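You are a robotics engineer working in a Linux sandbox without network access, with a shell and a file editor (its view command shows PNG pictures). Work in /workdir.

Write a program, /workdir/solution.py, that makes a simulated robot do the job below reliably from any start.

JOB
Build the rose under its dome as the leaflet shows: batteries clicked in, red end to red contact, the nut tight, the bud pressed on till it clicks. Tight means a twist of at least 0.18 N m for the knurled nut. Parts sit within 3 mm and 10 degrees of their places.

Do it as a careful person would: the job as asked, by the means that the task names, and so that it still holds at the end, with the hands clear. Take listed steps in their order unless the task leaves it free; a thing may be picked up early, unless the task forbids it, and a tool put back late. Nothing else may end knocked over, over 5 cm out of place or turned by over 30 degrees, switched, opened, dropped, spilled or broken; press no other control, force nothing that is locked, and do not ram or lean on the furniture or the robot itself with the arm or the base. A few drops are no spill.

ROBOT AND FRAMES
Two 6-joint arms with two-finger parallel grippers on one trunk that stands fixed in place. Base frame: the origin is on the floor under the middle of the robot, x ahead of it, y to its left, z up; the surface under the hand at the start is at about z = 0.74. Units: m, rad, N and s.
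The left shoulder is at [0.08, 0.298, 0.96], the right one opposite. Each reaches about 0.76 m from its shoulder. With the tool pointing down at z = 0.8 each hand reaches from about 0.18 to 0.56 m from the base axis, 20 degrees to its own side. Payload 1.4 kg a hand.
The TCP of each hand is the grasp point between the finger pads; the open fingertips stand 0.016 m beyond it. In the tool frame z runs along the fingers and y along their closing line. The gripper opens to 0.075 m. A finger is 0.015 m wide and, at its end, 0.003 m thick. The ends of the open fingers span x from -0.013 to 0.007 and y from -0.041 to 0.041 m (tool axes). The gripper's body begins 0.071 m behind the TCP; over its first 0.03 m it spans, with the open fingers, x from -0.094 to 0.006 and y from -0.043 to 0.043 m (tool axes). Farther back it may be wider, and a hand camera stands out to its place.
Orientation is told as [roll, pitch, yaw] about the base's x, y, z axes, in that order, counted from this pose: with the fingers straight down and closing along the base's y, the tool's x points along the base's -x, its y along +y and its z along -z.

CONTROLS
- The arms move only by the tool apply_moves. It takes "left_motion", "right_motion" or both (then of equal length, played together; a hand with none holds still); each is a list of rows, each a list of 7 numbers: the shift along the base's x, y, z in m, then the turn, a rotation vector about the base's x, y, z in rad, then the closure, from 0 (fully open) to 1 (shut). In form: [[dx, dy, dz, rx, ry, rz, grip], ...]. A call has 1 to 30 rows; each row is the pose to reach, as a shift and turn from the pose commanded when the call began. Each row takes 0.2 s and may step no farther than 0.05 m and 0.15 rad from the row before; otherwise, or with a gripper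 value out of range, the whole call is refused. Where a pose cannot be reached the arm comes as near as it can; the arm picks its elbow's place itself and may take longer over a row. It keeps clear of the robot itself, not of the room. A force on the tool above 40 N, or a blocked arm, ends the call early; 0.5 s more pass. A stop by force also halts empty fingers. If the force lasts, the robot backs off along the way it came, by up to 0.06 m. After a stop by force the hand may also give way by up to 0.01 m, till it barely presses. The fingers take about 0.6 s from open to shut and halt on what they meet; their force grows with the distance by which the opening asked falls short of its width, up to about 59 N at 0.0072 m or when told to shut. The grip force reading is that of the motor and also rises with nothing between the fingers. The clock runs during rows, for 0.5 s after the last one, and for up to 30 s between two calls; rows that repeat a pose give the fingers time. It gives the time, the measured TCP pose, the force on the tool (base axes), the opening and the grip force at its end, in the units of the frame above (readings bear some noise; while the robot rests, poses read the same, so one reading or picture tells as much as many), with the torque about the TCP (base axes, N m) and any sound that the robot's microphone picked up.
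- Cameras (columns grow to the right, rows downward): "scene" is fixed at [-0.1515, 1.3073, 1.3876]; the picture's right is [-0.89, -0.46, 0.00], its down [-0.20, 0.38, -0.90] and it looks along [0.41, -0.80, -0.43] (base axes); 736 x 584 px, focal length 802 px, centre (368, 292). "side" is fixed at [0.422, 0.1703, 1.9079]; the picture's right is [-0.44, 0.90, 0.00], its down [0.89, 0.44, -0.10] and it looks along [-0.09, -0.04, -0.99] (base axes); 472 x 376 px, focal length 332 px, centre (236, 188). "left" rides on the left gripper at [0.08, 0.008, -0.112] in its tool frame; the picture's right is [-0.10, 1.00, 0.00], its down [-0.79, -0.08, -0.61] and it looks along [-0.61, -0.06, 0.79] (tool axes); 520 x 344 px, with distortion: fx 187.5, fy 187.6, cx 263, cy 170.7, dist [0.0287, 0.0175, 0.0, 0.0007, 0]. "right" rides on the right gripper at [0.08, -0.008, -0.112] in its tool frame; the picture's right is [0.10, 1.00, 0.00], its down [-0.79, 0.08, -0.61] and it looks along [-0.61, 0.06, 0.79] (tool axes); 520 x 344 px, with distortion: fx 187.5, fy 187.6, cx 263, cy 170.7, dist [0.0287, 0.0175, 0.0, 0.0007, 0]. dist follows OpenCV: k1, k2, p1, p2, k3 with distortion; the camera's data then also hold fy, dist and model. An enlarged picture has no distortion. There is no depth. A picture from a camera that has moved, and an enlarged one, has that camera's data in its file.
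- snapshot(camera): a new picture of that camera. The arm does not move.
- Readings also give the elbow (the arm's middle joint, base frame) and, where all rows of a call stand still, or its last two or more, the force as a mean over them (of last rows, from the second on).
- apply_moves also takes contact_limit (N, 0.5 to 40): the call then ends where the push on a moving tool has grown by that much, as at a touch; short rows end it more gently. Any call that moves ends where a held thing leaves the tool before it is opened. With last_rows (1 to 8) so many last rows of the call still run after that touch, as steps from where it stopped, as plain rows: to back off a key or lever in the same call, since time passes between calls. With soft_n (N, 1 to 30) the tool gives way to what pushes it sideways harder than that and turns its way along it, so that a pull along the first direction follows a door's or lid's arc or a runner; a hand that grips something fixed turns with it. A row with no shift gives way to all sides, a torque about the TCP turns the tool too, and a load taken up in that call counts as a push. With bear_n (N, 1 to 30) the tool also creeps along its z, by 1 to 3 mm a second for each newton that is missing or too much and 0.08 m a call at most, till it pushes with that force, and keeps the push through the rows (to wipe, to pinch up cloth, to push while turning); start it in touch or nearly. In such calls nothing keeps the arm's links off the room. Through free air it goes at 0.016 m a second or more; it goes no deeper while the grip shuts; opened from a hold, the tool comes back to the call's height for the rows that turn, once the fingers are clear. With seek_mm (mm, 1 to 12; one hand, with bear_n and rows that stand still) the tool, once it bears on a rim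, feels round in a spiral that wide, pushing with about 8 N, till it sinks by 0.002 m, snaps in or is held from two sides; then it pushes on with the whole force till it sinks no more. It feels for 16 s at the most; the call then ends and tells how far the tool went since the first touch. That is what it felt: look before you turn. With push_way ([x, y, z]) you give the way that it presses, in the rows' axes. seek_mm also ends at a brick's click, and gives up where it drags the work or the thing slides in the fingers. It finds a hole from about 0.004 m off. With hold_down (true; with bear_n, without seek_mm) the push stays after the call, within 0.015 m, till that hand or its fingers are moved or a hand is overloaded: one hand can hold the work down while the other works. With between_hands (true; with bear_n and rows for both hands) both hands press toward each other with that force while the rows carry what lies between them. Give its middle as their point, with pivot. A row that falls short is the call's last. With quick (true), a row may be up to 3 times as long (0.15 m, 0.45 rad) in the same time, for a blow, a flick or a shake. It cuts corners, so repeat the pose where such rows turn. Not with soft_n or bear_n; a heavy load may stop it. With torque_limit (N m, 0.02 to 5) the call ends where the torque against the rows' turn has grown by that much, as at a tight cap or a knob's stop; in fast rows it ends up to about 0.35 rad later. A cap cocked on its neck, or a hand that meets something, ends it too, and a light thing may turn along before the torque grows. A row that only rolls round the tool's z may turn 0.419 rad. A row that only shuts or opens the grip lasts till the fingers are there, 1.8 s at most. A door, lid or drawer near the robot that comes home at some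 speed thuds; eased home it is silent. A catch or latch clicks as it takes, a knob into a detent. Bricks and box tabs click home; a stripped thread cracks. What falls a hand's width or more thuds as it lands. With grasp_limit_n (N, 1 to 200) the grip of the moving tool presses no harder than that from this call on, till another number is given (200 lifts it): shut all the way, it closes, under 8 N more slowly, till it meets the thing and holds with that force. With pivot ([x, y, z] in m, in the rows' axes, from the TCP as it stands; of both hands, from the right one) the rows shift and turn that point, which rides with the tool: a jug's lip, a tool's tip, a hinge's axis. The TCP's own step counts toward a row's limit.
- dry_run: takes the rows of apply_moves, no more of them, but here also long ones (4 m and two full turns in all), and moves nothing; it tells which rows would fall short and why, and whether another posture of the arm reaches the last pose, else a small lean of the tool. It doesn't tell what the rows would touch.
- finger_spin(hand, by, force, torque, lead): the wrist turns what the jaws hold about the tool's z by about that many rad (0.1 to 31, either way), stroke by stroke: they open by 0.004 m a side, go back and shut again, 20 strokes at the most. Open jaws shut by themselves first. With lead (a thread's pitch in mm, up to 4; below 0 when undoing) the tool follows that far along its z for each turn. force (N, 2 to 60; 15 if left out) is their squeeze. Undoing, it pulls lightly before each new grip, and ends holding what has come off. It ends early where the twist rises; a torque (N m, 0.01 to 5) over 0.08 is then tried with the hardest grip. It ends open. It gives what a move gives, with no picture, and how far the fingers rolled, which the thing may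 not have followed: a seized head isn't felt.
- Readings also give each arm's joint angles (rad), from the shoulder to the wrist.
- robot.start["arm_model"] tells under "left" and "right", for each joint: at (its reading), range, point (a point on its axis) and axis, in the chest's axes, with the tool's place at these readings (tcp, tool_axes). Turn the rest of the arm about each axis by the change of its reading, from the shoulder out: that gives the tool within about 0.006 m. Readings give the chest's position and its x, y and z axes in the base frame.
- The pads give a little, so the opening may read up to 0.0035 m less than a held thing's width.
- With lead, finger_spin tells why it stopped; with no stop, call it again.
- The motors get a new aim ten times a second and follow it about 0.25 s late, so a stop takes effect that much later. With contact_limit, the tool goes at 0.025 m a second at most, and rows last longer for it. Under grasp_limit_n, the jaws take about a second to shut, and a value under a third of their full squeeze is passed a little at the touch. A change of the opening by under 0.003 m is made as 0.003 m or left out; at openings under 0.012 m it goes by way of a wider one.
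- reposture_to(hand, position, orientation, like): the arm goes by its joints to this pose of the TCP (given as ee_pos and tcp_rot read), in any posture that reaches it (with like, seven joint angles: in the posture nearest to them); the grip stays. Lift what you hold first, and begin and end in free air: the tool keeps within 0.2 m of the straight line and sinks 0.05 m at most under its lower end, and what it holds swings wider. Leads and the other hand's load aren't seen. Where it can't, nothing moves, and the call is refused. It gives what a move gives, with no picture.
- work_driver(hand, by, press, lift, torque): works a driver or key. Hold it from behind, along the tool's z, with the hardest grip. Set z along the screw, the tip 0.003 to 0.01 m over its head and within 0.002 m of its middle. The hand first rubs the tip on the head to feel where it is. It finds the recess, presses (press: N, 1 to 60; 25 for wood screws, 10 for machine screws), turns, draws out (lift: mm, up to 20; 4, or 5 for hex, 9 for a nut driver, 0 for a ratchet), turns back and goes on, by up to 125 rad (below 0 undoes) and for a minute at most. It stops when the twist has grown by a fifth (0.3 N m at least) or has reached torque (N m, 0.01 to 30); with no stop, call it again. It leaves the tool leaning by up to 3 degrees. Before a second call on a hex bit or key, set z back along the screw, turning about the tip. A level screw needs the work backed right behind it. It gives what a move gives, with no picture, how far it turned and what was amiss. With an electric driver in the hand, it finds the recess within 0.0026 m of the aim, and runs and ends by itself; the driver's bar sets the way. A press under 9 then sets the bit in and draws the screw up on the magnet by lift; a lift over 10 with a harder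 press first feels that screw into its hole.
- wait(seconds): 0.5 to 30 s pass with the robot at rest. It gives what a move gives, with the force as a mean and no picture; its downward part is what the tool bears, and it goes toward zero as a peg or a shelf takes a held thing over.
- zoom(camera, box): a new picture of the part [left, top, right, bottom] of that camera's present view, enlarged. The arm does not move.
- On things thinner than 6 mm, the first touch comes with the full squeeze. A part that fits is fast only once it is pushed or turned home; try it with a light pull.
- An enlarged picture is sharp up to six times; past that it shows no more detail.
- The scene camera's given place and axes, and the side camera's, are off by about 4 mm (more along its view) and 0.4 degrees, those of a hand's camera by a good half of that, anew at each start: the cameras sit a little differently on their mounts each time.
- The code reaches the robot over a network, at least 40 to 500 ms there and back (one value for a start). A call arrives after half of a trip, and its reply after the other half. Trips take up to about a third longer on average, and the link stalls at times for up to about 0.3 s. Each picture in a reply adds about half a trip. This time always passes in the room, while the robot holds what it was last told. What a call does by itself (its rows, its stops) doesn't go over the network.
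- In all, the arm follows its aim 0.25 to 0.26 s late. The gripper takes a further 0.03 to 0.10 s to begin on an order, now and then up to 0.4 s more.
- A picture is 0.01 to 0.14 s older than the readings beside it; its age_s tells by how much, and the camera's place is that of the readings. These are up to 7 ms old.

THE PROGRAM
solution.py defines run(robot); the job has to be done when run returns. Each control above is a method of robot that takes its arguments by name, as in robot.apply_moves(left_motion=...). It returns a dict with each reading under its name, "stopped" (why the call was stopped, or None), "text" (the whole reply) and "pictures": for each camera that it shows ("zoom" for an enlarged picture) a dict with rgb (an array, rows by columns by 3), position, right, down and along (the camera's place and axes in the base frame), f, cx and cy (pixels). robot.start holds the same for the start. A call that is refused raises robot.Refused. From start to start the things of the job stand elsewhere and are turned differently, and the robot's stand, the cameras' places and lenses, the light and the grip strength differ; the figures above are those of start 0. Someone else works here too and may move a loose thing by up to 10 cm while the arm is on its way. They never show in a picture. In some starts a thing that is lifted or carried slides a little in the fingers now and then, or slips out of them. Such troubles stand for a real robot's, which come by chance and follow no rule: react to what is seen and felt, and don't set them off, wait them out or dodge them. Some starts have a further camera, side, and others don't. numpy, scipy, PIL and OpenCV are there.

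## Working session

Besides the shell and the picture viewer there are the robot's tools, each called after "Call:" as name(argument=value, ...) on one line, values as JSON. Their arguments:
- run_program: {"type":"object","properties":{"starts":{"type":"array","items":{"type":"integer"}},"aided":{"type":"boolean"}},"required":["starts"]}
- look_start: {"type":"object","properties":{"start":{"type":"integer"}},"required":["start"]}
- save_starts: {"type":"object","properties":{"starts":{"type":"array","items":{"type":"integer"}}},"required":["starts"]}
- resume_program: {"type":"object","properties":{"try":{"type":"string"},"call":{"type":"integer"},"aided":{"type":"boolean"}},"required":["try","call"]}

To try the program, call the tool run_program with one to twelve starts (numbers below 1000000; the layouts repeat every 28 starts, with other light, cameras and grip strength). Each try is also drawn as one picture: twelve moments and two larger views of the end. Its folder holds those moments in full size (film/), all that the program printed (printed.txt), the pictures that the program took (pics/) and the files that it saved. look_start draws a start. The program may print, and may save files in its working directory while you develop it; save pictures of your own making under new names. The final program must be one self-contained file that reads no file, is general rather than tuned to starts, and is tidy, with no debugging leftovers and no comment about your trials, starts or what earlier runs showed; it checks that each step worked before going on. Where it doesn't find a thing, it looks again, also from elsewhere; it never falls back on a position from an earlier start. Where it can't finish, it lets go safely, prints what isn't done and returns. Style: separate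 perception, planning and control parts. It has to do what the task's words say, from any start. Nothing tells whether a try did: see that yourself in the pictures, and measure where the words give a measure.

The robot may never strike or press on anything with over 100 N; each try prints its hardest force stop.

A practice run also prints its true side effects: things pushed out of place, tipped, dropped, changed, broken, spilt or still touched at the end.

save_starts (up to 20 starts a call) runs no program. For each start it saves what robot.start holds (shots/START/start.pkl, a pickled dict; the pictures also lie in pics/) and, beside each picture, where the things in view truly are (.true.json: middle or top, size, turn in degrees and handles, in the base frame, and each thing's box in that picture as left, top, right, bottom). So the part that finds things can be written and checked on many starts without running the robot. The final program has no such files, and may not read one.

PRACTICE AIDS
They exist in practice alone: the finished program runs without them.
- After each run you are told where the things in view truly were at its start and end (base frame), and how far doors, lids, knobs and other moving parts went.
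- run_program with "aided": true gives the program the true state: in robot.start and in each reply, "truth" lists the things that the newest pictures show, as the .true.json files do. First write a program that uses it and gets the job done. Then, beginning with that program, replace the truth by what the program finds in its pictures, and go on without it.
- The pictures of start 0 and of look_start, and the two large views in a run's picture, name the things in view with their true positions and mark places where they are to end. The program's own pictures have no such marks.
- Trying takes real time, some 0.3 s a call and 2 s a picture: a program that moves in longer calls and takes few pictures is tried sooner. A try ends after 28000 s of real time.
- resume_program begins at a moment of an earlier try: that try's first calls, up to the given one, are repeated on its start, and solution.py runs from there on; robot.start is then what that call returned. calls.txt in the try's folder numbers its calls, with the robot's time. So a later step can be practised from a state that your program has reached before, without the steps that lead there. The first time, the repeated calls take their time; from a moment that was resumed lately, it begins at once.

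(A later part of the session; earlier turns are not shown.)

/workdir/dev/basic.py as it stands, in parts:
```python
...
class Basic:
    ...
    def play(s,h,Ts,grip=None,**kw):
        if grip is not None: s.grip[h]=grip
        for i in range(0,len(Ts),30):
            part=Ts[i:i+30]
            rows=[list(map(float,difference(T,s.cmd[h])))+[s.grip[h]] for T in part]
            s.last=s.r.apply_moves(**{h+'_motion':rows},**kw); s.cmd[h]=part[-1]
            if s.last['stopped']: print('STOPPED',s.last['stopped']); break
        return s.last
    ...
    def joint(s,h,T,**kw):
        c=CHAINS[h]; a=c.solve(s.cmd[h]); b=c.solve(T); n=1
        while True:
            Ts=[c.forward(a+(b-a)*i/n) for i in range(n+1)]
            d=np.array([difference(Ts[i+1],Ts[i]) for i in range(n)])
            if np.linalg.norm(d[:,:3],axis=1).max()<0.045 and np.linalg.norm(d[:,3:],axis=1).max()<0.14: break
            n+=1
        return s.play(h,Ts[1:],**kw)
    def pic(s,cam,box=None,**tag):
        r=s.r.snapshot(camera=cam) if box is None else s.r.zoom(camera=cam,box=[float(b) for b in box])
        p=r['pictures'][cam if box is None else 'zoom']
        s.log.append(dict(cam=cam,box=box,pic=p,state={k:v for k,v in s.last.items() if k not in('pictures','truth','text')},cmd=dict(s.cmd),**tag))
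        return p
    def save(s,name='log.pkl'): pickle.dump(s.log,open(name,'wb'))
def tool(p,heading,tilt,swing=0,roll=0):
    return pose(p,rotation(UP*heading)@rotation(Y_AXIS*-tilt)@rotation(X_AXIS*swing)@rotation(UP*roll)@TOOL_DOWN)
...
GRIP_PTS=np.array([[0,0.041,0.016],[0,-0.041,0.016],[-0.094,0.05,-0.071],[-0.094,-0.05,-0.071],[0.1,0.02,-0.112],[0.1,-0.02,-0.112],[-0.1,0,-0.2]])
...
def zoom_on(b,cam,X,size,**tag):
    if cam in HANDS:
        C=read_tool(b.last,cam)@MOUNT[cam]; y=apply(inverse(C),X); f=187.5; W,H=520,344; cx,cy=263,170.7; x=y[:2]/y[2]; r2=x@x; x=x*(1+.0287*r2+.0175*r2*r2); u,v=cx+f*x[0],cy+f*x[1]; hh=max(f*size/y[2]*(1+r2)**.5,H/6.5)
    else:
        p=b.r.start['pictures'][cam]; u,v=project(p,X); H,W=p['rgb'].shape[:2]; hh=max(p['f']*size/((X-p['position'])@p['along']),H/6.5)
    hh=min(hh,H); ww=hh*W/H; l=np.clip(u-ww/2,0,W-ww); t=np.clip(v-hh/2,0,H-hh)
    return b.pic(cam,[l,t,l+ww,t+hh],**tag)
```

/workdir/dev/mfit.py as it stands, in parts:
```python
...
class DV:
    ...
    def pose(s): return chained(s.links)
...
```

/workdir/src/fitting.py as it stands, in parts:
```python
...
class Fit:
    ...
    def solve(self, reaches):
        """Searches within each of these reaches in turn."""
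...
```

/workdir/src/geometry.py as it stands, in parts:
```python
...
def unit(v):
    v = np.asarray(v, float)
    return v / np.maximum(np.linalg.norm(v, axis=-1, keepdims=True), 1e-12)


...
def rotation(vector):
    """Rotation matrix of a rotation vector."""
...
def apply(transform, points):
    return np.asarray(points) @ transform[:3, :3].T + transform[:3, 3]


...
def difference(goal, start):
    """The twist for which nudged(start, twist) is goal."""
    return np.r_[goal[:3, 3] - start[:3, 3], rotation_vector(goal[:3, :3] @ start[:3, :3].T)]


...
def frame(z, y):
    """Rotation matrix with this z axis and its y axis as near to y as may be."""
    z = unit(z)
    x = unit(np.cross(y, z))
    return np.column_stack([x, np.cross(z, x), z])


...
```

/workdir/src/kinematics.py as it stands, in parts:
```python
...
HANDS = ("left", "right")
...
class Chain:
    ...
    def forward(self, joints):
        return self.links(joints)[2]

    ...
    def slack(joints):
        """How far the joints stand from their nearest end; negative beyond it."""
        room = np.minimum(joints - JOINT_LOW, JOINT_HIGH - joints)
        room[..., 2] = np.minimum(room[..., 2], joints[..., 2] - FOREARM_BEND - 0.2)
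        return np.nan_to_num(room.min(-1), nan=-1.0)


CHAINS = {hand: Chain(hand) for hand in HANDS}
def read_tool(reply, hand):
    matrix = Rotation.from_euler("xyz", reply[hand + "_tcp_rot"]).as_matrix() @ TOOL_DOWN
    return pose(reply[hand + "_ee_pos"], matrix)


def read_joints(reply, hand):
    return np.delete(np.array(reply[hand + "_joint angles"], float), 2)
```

```bash
cd /workdir; cat > solution.py <<'EOF'
import sys,os; sys.path.insert(0,'/workdir/dev')
from basic import *
def both(b,Q):
    rows={h+'_motion':[list(map(float,difference(CHAINS[h].forward(q),b.cmd[h])))+[1] for q in Q[h]] for h in HANDS}
    b.last=b.r.apply_moves(**rows)
    for h in HANDS: b.cmd[h]=CHAINS[h].forward(Q[h][-1])
def gripper_views(b):
    h='left'; c=CHAINS[h]; p=b.r.start['pictures']['scene']; eye=np.array(p['position'])
    b.joint('right',tool([0.2,-0.5,1.05],-1.0,0.3))
    for name,ax in (('+y',[0,1,0]),('-y',[0,-1,0]),('+x',[1,0,0]),('-x',[-1,0,0]),('+z',[0,0,1]),('xz',[-.7,0,.7]),('yz',[0,.7,.7])):
        best=None
        for X in ([0.42,0.4,1.02],[0.5,0.3,1.05],[0.4,0.6,1.1],[0.3,0.7,1.15],[0.3,0.75,1.25],[0.45,0.45,1.15]):
            X=np.array(X); d=unit(eye-X); A=frame(ax,[.3,.5,.4])
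            for a in np.arange(0,6.28,0.1):
                T=pose(X,rotation(d*a)@frame(d,UP)@A.T); q=c.solve(T); s=c.slack(q)
                if s>0.05 and apply(T,GRIP_PTS)[:,2].min()>0.96 and (best is None or s>best[0]): best=(s,T)
        if best is None: print('no',name); continue
        b.joint(h,best[1],grip=0.6); T=read_tool(b.last,h)
        zoom_on(b,'scene',apply(T,[-.02,0,-.09]),0.28,part=name); zoom_on(b,'scene',apply(T,[-.025,0,-.025]),0.13,part=name)
    b.joint(h,tool([0.42,0.3,1.0],0,0.3))
    for g in (0,0.3,0.6,0.85,1):
        b.play(h,[b.cmd[h]]*6,grip=g); b.pic(h,part='self'); b.pic(h,[160,100,360,232],part='self')
    b.save()
def run(robot):
    b=Basic(robot); t0=time.time(); out=[]; rng=np.random.default_rng(1)
    if os.getcwd().endswith('start0'): gripper_views(b)
    T0={'left':tool([0.44,0.35,0.96],0.1,0.3),'right':tool([0.42,-0.4,0.98],-0.2,0.4,0.1,0.8)}
    for h in HANDS: b.joint(h,T0[h],grip=1)
    q0={h:CHAINS[h].solve(T0[h]) for h in HANDS}; sg=np.array([1,-1,-1,1,1,1.]); fr=np.array([6,16,8,9,8,9])*1e-3
    prof={'step20':[2,2,0],'ramp2':[3,3,1.5,0],'ramp4':[4,4,3,2,1,0],'ease':[4,4,2,1,.4,.1,0],'dither':[2.5,-2.2,1.9,-1.6,1.4,-1.2,1,-.8,.6,0],'dither2':[2,2,-1.7,-1.7,1.4,1.4,-1.1,-1.1,.8,.8,0]}
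    for name,pr in prof.items():
        for k in range(8):
            qt={h:q0[h]+rng.uniform(-.006,.006,6) for h in HANDS}
            both(b,{h:[qt[h]+a*sg*fr for a in pr] for h in HANDS})
            for h in HANDS: out.append(dict(tag=name,h=h,qc=qt[h],q=read_joints(b.last,h),T=read_tool(b.last,h),t=b.last['t']))
    pickle.dump(out,open('out.pkl','wb')); print(time.time()-t0,b.last['t'])
EOF
```

```text
(no output)
```

Call:
run_program(starts=[0,1,2,4,5,6])

```text
start 0: the program ran to its end; ended at 146 s after 85 calls; force stops 0; side effects: none; picture: runs/009_start0/film.png
truly, at the start (base frame, m): dome base middle [0.435, 0.11, 0.767], turned -95.0 degrees; battery cover middle [0.331, -0.187, 0.747], turned 110.0 degrees; rose stem middle [0.445, 0.286, 0.799], turned -89.0 degrees; rose leaf middle [0.224, 0.495, 0.745], turned -115.0 degrees; rose leaf middle [0.272, 0.208, 0.745], turned 107.0 degrees; rose leaf middle [0.27, 0.378, 0.755], turned -164.0 degrees; rose calyx middle [0.313, 0.496, 0.761], turned -114.0 degrees; outer petal middle [0.62, 0.534, 0.744], turned 78.0 degrees; outer petal middle [0.391, 0.445, 0.744], turned -83.0 degrees; outer petal middle [0.612, 0.494, 0.744], turned -141.0 degrees; outer petal middle [0.291, 0.068, 0.744], turned 89.0 degrees; large petal ring middle [0.289, 0.586, 0.76], turned 100.0 degrees; small petal ring middle [0.564, 0.14, 0.757], turned -157.0 degrees; clear dome middle [0.51, -0.219, 0.831], turned -50.0 degrees; battery middle [0.546, 0.022, 0.747], turned -74.0 degrees; battery middle [0.505, -0.085, 0.747], turned 146.0 degrees
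truly, at the end (base frame, m): dome base middle [0.435, 0.11, 0.767], turned -95.0 degrees; battery cover middle [0.331, -0.187, 0.747], turned 110.0 degrees; rose stem middle [0.445, 0.286, 0.799], turned -89.0 degrees; rose leaf middle [0.224, 0.495, 0.745], turned -115.0 degrees; rose leaf middle [0.272, 0.208, 0.745], turned 107.0 degrees; rose leaf middle [0.27, 0.378, 0.755], turned -164.0 degrees; rose calyx middle [0.313, 0.496, 0.761], turned -114.0 degrees; outer petal middle [0.62, 0.534, 0.744], turned 78.0 degrees; outer petal middle [0.391, 0.445, 0.744], turned -83.0 degrees; outer petal middle [0.612, 0.494, 0.744], turned -141.0 degrees; outer petal middle [0.291, 0.068, 0.744], turned 89.0 degrees; large petal ring middle [0.289, 0.586, 0.76], turned 100.0 degrees; small petal ring middle [0.564, 0.14, 0.757], turned -157.0 degrees; clear dome middle [0.51, -0.219, 0.831], turned -50.0 degrees; battery middle [0.546, 0.022, 0.747], turned -74.0 degrees; battery middle [0.505, -0.085, 0.747], turned 146.0 degrees
no -y
127.14120578765869 145.9

start 1: the program ran to its end; ended at 96 s after 50 calls; force stops 0; side effects: none; picture: runs/009_start1/film.png
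truly, at the start (base frame, m): dome base middle [0.536, -0.24, 0.767], turned 99.0 degrees; battery cover middle [0.339, -0.417, 0.747], turned 130.0 degrees; rose stem middle [0.505, 0.059, 0.799], turned -91.0 degrees; rose leaf middle [0.559, 0.35, 0.745], turned 17.0 degrees; rose leaf middle [0.507, -0.107, 0.745], turned -84.0 degrees; rose leaf middle [0.334, 0.078, 0.757], turned -168.0 degrees; rose calyx middle [0.3, -0.045, 0.75], turned -114.0 degrees; outer petal middle [0.59, 0.303, 0.76], turned -81.0 degrees; outer petal middle [0.678, 0.138, 0.744], turned 167.0 degrees; outer petal middle [0.453, 0.265, 0.744], turned 11.0 degrees; outer petal middle [0.628, -0.08, 0.744], turned 121.0 degrees; large petal ring middle [0.595, 0.223, 0.776], turned 100.0 degrees; small petal ring middle [0.574, 0.147, 0.773], turned 111.0 degrees; clear dome middle [0.501, -0.412, 0.831], turned 179.0 degrees; battery middle [0.323, -0.185, 0.747], turned -93.0 degrees; battery middle [0.422, -0.277, 0.747], turned -79.0 degrees
truly, at the end (base frame, m): dome base middle [0.536, -0.24, 0.767], turned 99.0 degrees; battery cover middle [0.339, -0.417, 0.747], turned 130.0 degrees; rose stem middle [0.505, 0.059, 0.799], turned -91.0 degrees; rose leaf middle [0.559, 0.35, 0.745], turned 17.0 degrees; rose leaf middle [0.507, -0.107, 0.745], turned -84.0 degrees; rose leaf middle [0.334, 0.078, 0.757], turned -168.0 degrees; rose calyx middle [0.3, -0.045, 0.75], turned -114.0 degrees; outer petal middle [0.59, 0.303, 0.76], turned -81.0 degrees; outer petal middle [0.678, 0.138, 0.744], turned 167.0 degrees; outer petal middle [0.453, 0.265, 0.744], turned 11.0 degrees; outer petal middle [0.628, -0.08, 0.744], turned 121.0 degrees; large petal ring middle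 [0.595, 0.223, 0.776], turned 100.0 degrees; small petal ring middle [0.574, 0.147, 0.773], turned 111.0 degrees; clear dome middle [0.501, -0.412, 0.831], turned 179.0 degrees; battery middle [0.323, -0.185, 0.747], turned -93.0 degrees; battery middle [0.422, -0.277, 0.747], turned -79.0 degrees
72.15954661369324 96.3

start 2: the program ran to its end; ended at 109 s after 50 calls; force stops 0; side effects: none; picture: runs/009_start2/film.png
truly, at the start (base frame, m): dome base middle [0.461, -0.224, 0.767], turned -85.0 degrees; battery cover middle [0.395, -0.491, 0.747], turned 11.0 degrees; rose stem middle [0.488, -0.065, 0.799], turned -90.0 degrees; rose leaf middle [0.295, 0.12, 0.75], turned -45.0 degrees; rose leaf middle [0.327, -0.245, 0.745], turned -153.0 degrees; rose leaf middle [0.297, -0.142, 0.745], turned -113.0 degrees; rose calyx middle [0.358, -0.035, 0.761], turned 80.0 degrees; outer petal middle [0.445, 0.133, 0.751], turned 3.0 degrees; outer petal middle [0.538, -0.116, 0.744], turned 6.0 degrees; outer petal middle [0.62, 0.167, 0.744], turned 25.0 degrees; outer petal middle [0.468, 0.267, 0.744], turned -143.0 degrees; large petal ring middle [0.662, 0.05, 0.76], turned -166.0 degrees; small petal ring middle [0.274, 0.204, 0.757], turned -85.0 degrees; clear dome middle [0.58, -0.509, 0.831], turned 139.0 degrees; battery middle [0.607, -0.21, 0.747], turned 106.0 degrees; battery middle [0.508, -0.344, 0.747], turned -39.0 degrees
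truly, at the end (base frame, m): dome base middle [0.461, -0.224, 0.767], turned -85.0 degrees; battery cover middle [0.395, -0.491, 0.747], turned 11.0 degrees; rose stem middle [0.488, -0.065, 0.799], turned -90.0 degrees; rose leaf middle [0.295, 0.12, 0.75], turned -45.0 degrees; rose leaf middle [0.327, -0.245, 0.745], turned -153.0 degrees; rose leaf middle [0.297, -0.142, 0.745], turned -113.0 degrees; rose calyx middle [0.358, -0.035, 0.761], turned 80.0 degrees; outer petal middle [0.445, 0.133, 0.751], turned 3.0 degrees; outer petal middle [0.538, -0.116, 0.744], turned 6.0 degrees; outer petal middle [0.62, 0.167, 0.744], turned 25.0 degrees; outer petal middle [0.468, 0.267, 0.744], turned -143.0 degrees; large petal ring middle [0.662, 0.05, 0.76], turned -166.0 degrees; small petal ring middle [0.274, 0.204, 0.757], turned -85.0 degrees; clear dome middle [0.58, -0.509, 0.831], turned 139.0 degrees; battery middle [0.607, -0.21, 0.747], turned 106.0 degrees; battery middle [0.508, -0.344, 0.747], turned -39.0 degrees
81.0978045463562 109.2

start 4: the program ran to its end; ended at 107 s after 50 calls; force stops 0; side effects: none; picture: runs/009_start4/film.png
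truly, at the start (base frame, m): dome base middle [0.439, -0.213, 0.767], turned -1.0 degrees; battery cover middle [0.337, -0.503, 0.747], turned 94.0 degrees; rose stem middle [0.448, -0.074, 0.799], turned -91.0 degrees; rose leaf middle [0.31, 0.22, 0.745], turned -90.0 degrees; rose leaf middle [0.37, -0.066, 0.752], turned -9.0 degrees; rose leaf middle [0.225, -0.283, 0.748], turned -32.0 degrees; rose calyx middle [0.224, -0.024, 0.75], turned 180.0 degrees; outer petal middle [0.587, 0.158, 0.744], turned 0.0 degrees; outer petal middle [0.449, 0.275, 0.744], turned -16.0 degrees; outer petal middle [0.719, 0.06, 0.744], turned -124.0 degrees; outer petal middle [0.26, -0.13, 0.744], turned -90.0 degrees; large petal ring middle [0.56, -0.066, 0.76], turned -10.0 degrees; small petal ring middle [0.241, 0.235, 0.757], turned -21.0 degrees; clear dome middle [0.477, -0.476, 0.831], turned -92.0 degrees; battery middle [0.469, -0.587, 0.747], turned -23.0 degrees; battery middle [0.258, -0.601, 0.747], turned 174.0 degrees
truly, at the end (base frame, m): dome base middle [0.439, -0.213, 0.767], turned -1.0 degrees; battery cover middle [0.337, -0.503, 0.747], turned 94.0 degrees; rose stem middle [0.448, -0.074, 0.799], turned -91.0 degrees; rose leaf middle [0.31, 0.22, 0.745], turned -90.0 degrees; rose leaf middle [0.37, -0.066, 0.752], turned -9.0 degrees; rose leaf middle [0.225, -0.283, 0.748], turned -32.0 degrees; rose calyx middle [0.224, -0.024, 0.75], turned 180.0 degrees; outer petal middle [0.587, 0.158, 0.744], turned 0.0 degrees; outer petal middle [0.449, 0.275, 0.744], turned -16.0 degrees; outer petal middle [0.719, 0.06, 0.744], turned -124.0 degrees; outer petal middle [0.26, -0.13, 0.744], turned -90.0 degrees; large petal ring middle [0.56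, -0.066, 0.76], turned -10.0 degrees; small petal ring middle [0.241, 0.235, 0.757], turned -21.0 degrees; clear dome middle [0.477, -0.476, 0.831], turned -92.0 degrees; battery middle [0.469, -0.587, 0.747], turned -23.0 degrees; battery middle [0.258, -0.601, 0.747], turned 174.0 degrees
80.57018280029297 106.6

start 5: the program ran to its end; ended at 100 s after 50 calls; force stops 0; side effects: none; picture: runs/009_start5/film.png
truly, at the start (base frame, m): dome base middle [0.361, -0.223, 0.767], turned -74.0 degrees; battery cover middle [0.367, -0.521, 0.747], turned -89.0 degrees; rose stem middle [0.515, -0.063, 0.799], turned -94.0 degrees; rose leaf middle [0.369, 0.006, 0.757], turned 103.0 degrees; rose leaf middle [0.614, 0.23, 0.745], turned 95.0 degrees; rose leaf middle [0.339, -0.082, 0.75], turned 115.0 degrees; rose calyx middle [0.551, 0.238, 0.75], turned -117.0 degrees; outer petal middle [0.33, 0.35, 0.744], turned -82.0 degrees; outer petal middle [0.684, 0.059, 0.744], turned 76.0 degrees; outer petal middle [0.562, -0.279, 0.744], turned -144.0 degrees; outer petal middle [0.402, 0.285, 0.744], turned -82.0 degrees; large petal ring middle [0.514, 0.016, 0.776], turned -4.0 degrees; small petal ring middle [0.499, -0.151, 0.757], turned -6.0 degrees; clear dome middle [0.529, -0.481, 0.831], turned 33.0 degrees; battery middle [0.597, -0.243, 0.747], turned 92.0 degrees; battery middle [0.598, -0.319, 0.747], turned 162.0 degrees
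truly, at the end (base frame, m): dome base middle [0.361, -0.223, 0.767], turned -74.0 degrees; battery cover middle [0.367, -0.521, 0.747], turned -89.0 degrees; rose stem middle [0.515, -0.063, 0.799], turned -94.0 degrees; rose leaf middle [0.369, 0.006, 0.757], turned 103.0 degrees; rose leaf middle [0.614, 0.23, 0.745], turned 95.0 degrees; rose leaf middle [0.339, -0.082, 0.75], turned 115.0 degrees; rose calyx middle [0.551, 0.238, 0.75], turned -117.0 degrees; outer petal middle [0.33, 0.35, 0.744], turned -82.0 degrees; outer petal middle [0.684, 0.059, 0.744], turned 76.0 degrees; outer petal middle [0.562, -0.279, 0.744], turned -144.0 degrees; outer petal middle [0.402, 0.285, 0.744], turned -82.0 degrees; large petal ring middle [0.514, 0.016, 0.776], turned -4.0 degrees; small petal ring middle [0.499, -0.151, 0.757], turned -6.0 degrees; clear dome middle [0.529, -0.481, 0.831], turned 33.0 degrees; battery middle [0.597, -0.243, 0.747], turned 92.0 degrees; battery middle [0.598, -0.319, 0.747], turned 162.0 degrees
74.53847813606262 99.9

start 6: the program ran to its end; ended at 97 s after 50 calls; force stops 0; side effects: none; picture: runs/009_start6/film.png
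truly, at the start (base frame, m): dome base middle [0.482, -0.109, 0.767], turned -82.0 degrees; battery cover middle [0.343, -0.411, 0.747], turned -113.0 degrees; rose stem middle [0.484, 0.027, 0.799], turned -85.0 degrees; rose leaf middle [0.286, 0.209, 0.745], turned 109.0 degrees; rose leaf middle [0.356, 0.324, 0.745], turned -21.0 degrees; rose leaf middle [0.274, 0.017, 0.745], turned 73.0 degrees; rose calyx middle [0.359, 0.218, 0.761], turned 84.0 degrees; outer petal middle [0.769, 0.154, 0.744], turned -177.0 degrees; outer petal middle [0.727, 0.262, 0.744], turned -156.0 degrees; outer petal middle [0.75, 0.027, 0.744], turned 132.0 degrees; outer petal middle [0.535, -0.205, 0.744], turned -59.0 degrees; large petal ring middle [0.596, 0.051, 0.76], turned 103.0 degrees; small petal ring middle [0.569, 0.326, 0.757], turned 41.0 degrees; clear dome middle [0.497, -0.452, 0.831], turned 178.0 degrees; battery middle [0.338, -0.136, 0.747], turned 22.0 degrees; battery middle [0.511, -0.348, 0.747], turned 48.0 degrees
truly, at the end (base frame, m): dome base middle [0.482, -0.109, 0.767], turned -82.0 degrees; battery cover middle [0.343, -0.411, 0.747], turned -113.0 degrees; rose stem middle [0.484, 0.027, 0.799], turned -85.0 degrees; rose leaf middle [0.286, 0.209, 0.745], turned 109.0 degrees; rose leaf middle [0.356, 0.324, 0.745], turned -21.0 degrees; rose leaf middle [0.274, 0.017, 0.745], turned 73.0 degrees; rose calyx middle [0.359, 0.218, 0.761], turned 84.0 degrees; outer petal middle [0.769, 0.154, 0.744], turned -177.0 degrees; outer petal middle [0.727, 0.262, 0.744], turned -156.0 degrees; outer petal middle [0.75, 0.027, 0.744], turned 132.0 degrees; outer petal middle [0.535, -0.205, 0.744], turned -59.0 degrees; large petal ring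 middle [0.596, 0.051, 0.76], turned 103.0 degrees; small petal ring middle [0.569, 0.326, 0.757], turned 41.0 degrees; clear dome middle [0.497, -0.452, 0.831], turned 178.0 degrees; battery middle [0.338, -0.136, 0.747], turned 22.0 degrees; battery middle [0.511, -0.348, 0.747], turned 48.0 degrees
69.95914578437805 96.8
```

```bash
cd /workdir; cat runs/009*/printed.txt; nproc; free -m
```

```text
no -y
127.14120578765869 145.9
72.15954661369324 96.3
81.0978045463562 109.2
80.57018280029297 106.6
74.53847813606262 99.9
69.95914578437805 96.8
2
               total        used        free      shared  buff/cache   available
Mem:            3984         331        3635          13         237        3652
Swap:              0           0           0
```

```bash
cd /workdir && ls && wc -l src/*.py dev/*.py && cat solution.py | head -120
```

```text
dev
mont.py
pics
runs
shots
solution.py
src
start0
tmp
   83 src/armmodel.py
  180 src/calibration.py
   35 src/colours.py
  195 src/fitting.py
   90 src/geometry.py
   89 src/kinematics.py
  103 src/meshes.py
   55 src/views.py
   81 dev/basic.py
   31 dev/calib_log.py
    8 dev/colors.py
   43 dev/fitflex.py
   15 dev/look.py
   21 dev/m_base.py
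   11 dev/m_bud.py
   14 dev/m_calyx.py
   18 dev/m_dome.py
   15 dev/m_grip.py
   25 dev/m_leaf.py
   34 dev/m_petal.py
   23 dev/m_petal2.py
   29 dev/m_rest.py
   50 dev/m_ring.py
   74 dev/mfit.py
   63 dev/pba.py
   87 dev/sfm.py
    8 dev/show.py
   18 dev/t.py
   24 dev/t_kin.py
   14 dev/t_stiff.py
 1536 total
import sys,os; sys.path.insert(0,'/workdir/dev')
from basic import *
def both(b,Q):
    rows={h+'_motion':[list(map(float,difference(CHAINS[h].forward(q),b.cmd[h])))+[1] for q in Q[h]] for h in HANDS}
    b.last=b.r.apply_moves(**rows)
    for h in HANDS: b.cmd[h]=CHAINS[h].forward(Q[h][-1])
def gripper_views(b):
    h='left'; c=CHAINS[h]; p=b.r.start['pictures']['scene']; eye=np.array(p['position'])
    b.joint('right',tool([0.2,-0.5,1.05],-1.0,0.3))
    for name,ax in (('+y',[0,1,0]),('-y',[0,-1,0]),('+x',[1,0,0]),('-x',[-1,0,0]),('+z',[0,0,1]),('xz',[-.7,0,.7]),('yz',[0,.7,.7])):
        best=None
        for X in ([0.42,0.4,1.02],[0.5,0.3,1.05],[0.4,0.6,1.1],[0.3,0.7,1.15],[0.3,0.75,1.25],[0.45,0.45,1.15]):
            X=np.array(X); d=unit(eye-X); A=frame(ax,[.3,.5,.4])
            for a in np.arange(0,6.28,0.1):
                T=pose(X,rotation(d*a)@frame(d,UP)@A.T); q=c.solve(T); s=c.slack(q)
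                if s>0.05 and apply(T,GRIP_PTS)[:,2].min()>0.96 and (best is None or s>best[0]): best=(s,T)
        if best is None: print('no',name); continue
        b.joint(h,best[1],grip=0.6); T=read_tool(b.last,h)
        zoom_on(b,'scene',apply(T,[-.02,0,-.09]),0.28,part=name); zoom_on(b,'scene',apply(T,[-.025,0,-.025]),0.13,part=name)
    b.joint(h,tool([0.42,0.3,1.0],0,0.3))
    for g in (0,0.3,0.6,0.85,1):
        b.play(h,[b.cmd[h]]*6,grip=g); b.pic(h,part='self'); b.pic(h,[160,100,360,232],part='self')
    b.save()
def run(robot):
    b=Basic(robot); t0=time.time(); out=[]; rng=np.random.default_rng(1)
    if os.getcwd().endswith('start0'): gripper_views(b)
    T0={'left':tool([0.44,0.35,0.96],0.1,0.3),'right':tool([0.42,-0.4,0.98],-0.2,0.4,0.1,0.8)}
    for h in HANDS: b.joint(h,T0[h],grip=1)
    q0={h:CHAINS[h].solve(T0[h]) for h in HANDS}; sg=np.array([1,-1,-1,1,1,1.]); fr=np.array([6,16,8,9,8,9])*1e-3
    prof={'step20':[2,2,0],'ramp2':[3,3,1.5,0],'ramp4':[4,4,3,2,1,0],'ease':[4,4,2,1,.4,.1,0],'dither':[2.5,-2.2,1.9,-1.6,1.4,-1.2,1,-.8,.6,0],'dither2':[2,2,-1.7,-1.7,1.4,1.4,-1.1,-1.1,.8,.8,0]}
    for name,pr in prof.items():
        for k in range(8):
            qt={h:q0[h]+rng.uniform(-.006,.006,6) for h in HANDS}
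            both(b,{h:[qt[h]+a*sg*fr for a in pr] for h in HANDS})
            for h in HANDS: out.append(dict(tag=name,h=h,qc=qt[h],q=read_joints(b.last,h),T=read_tool(b.last,h),t=b.last['t']))
    pickle.dump(out,open('out.pkl','wb')); print(time.time()-t0,b.last['t'])
```

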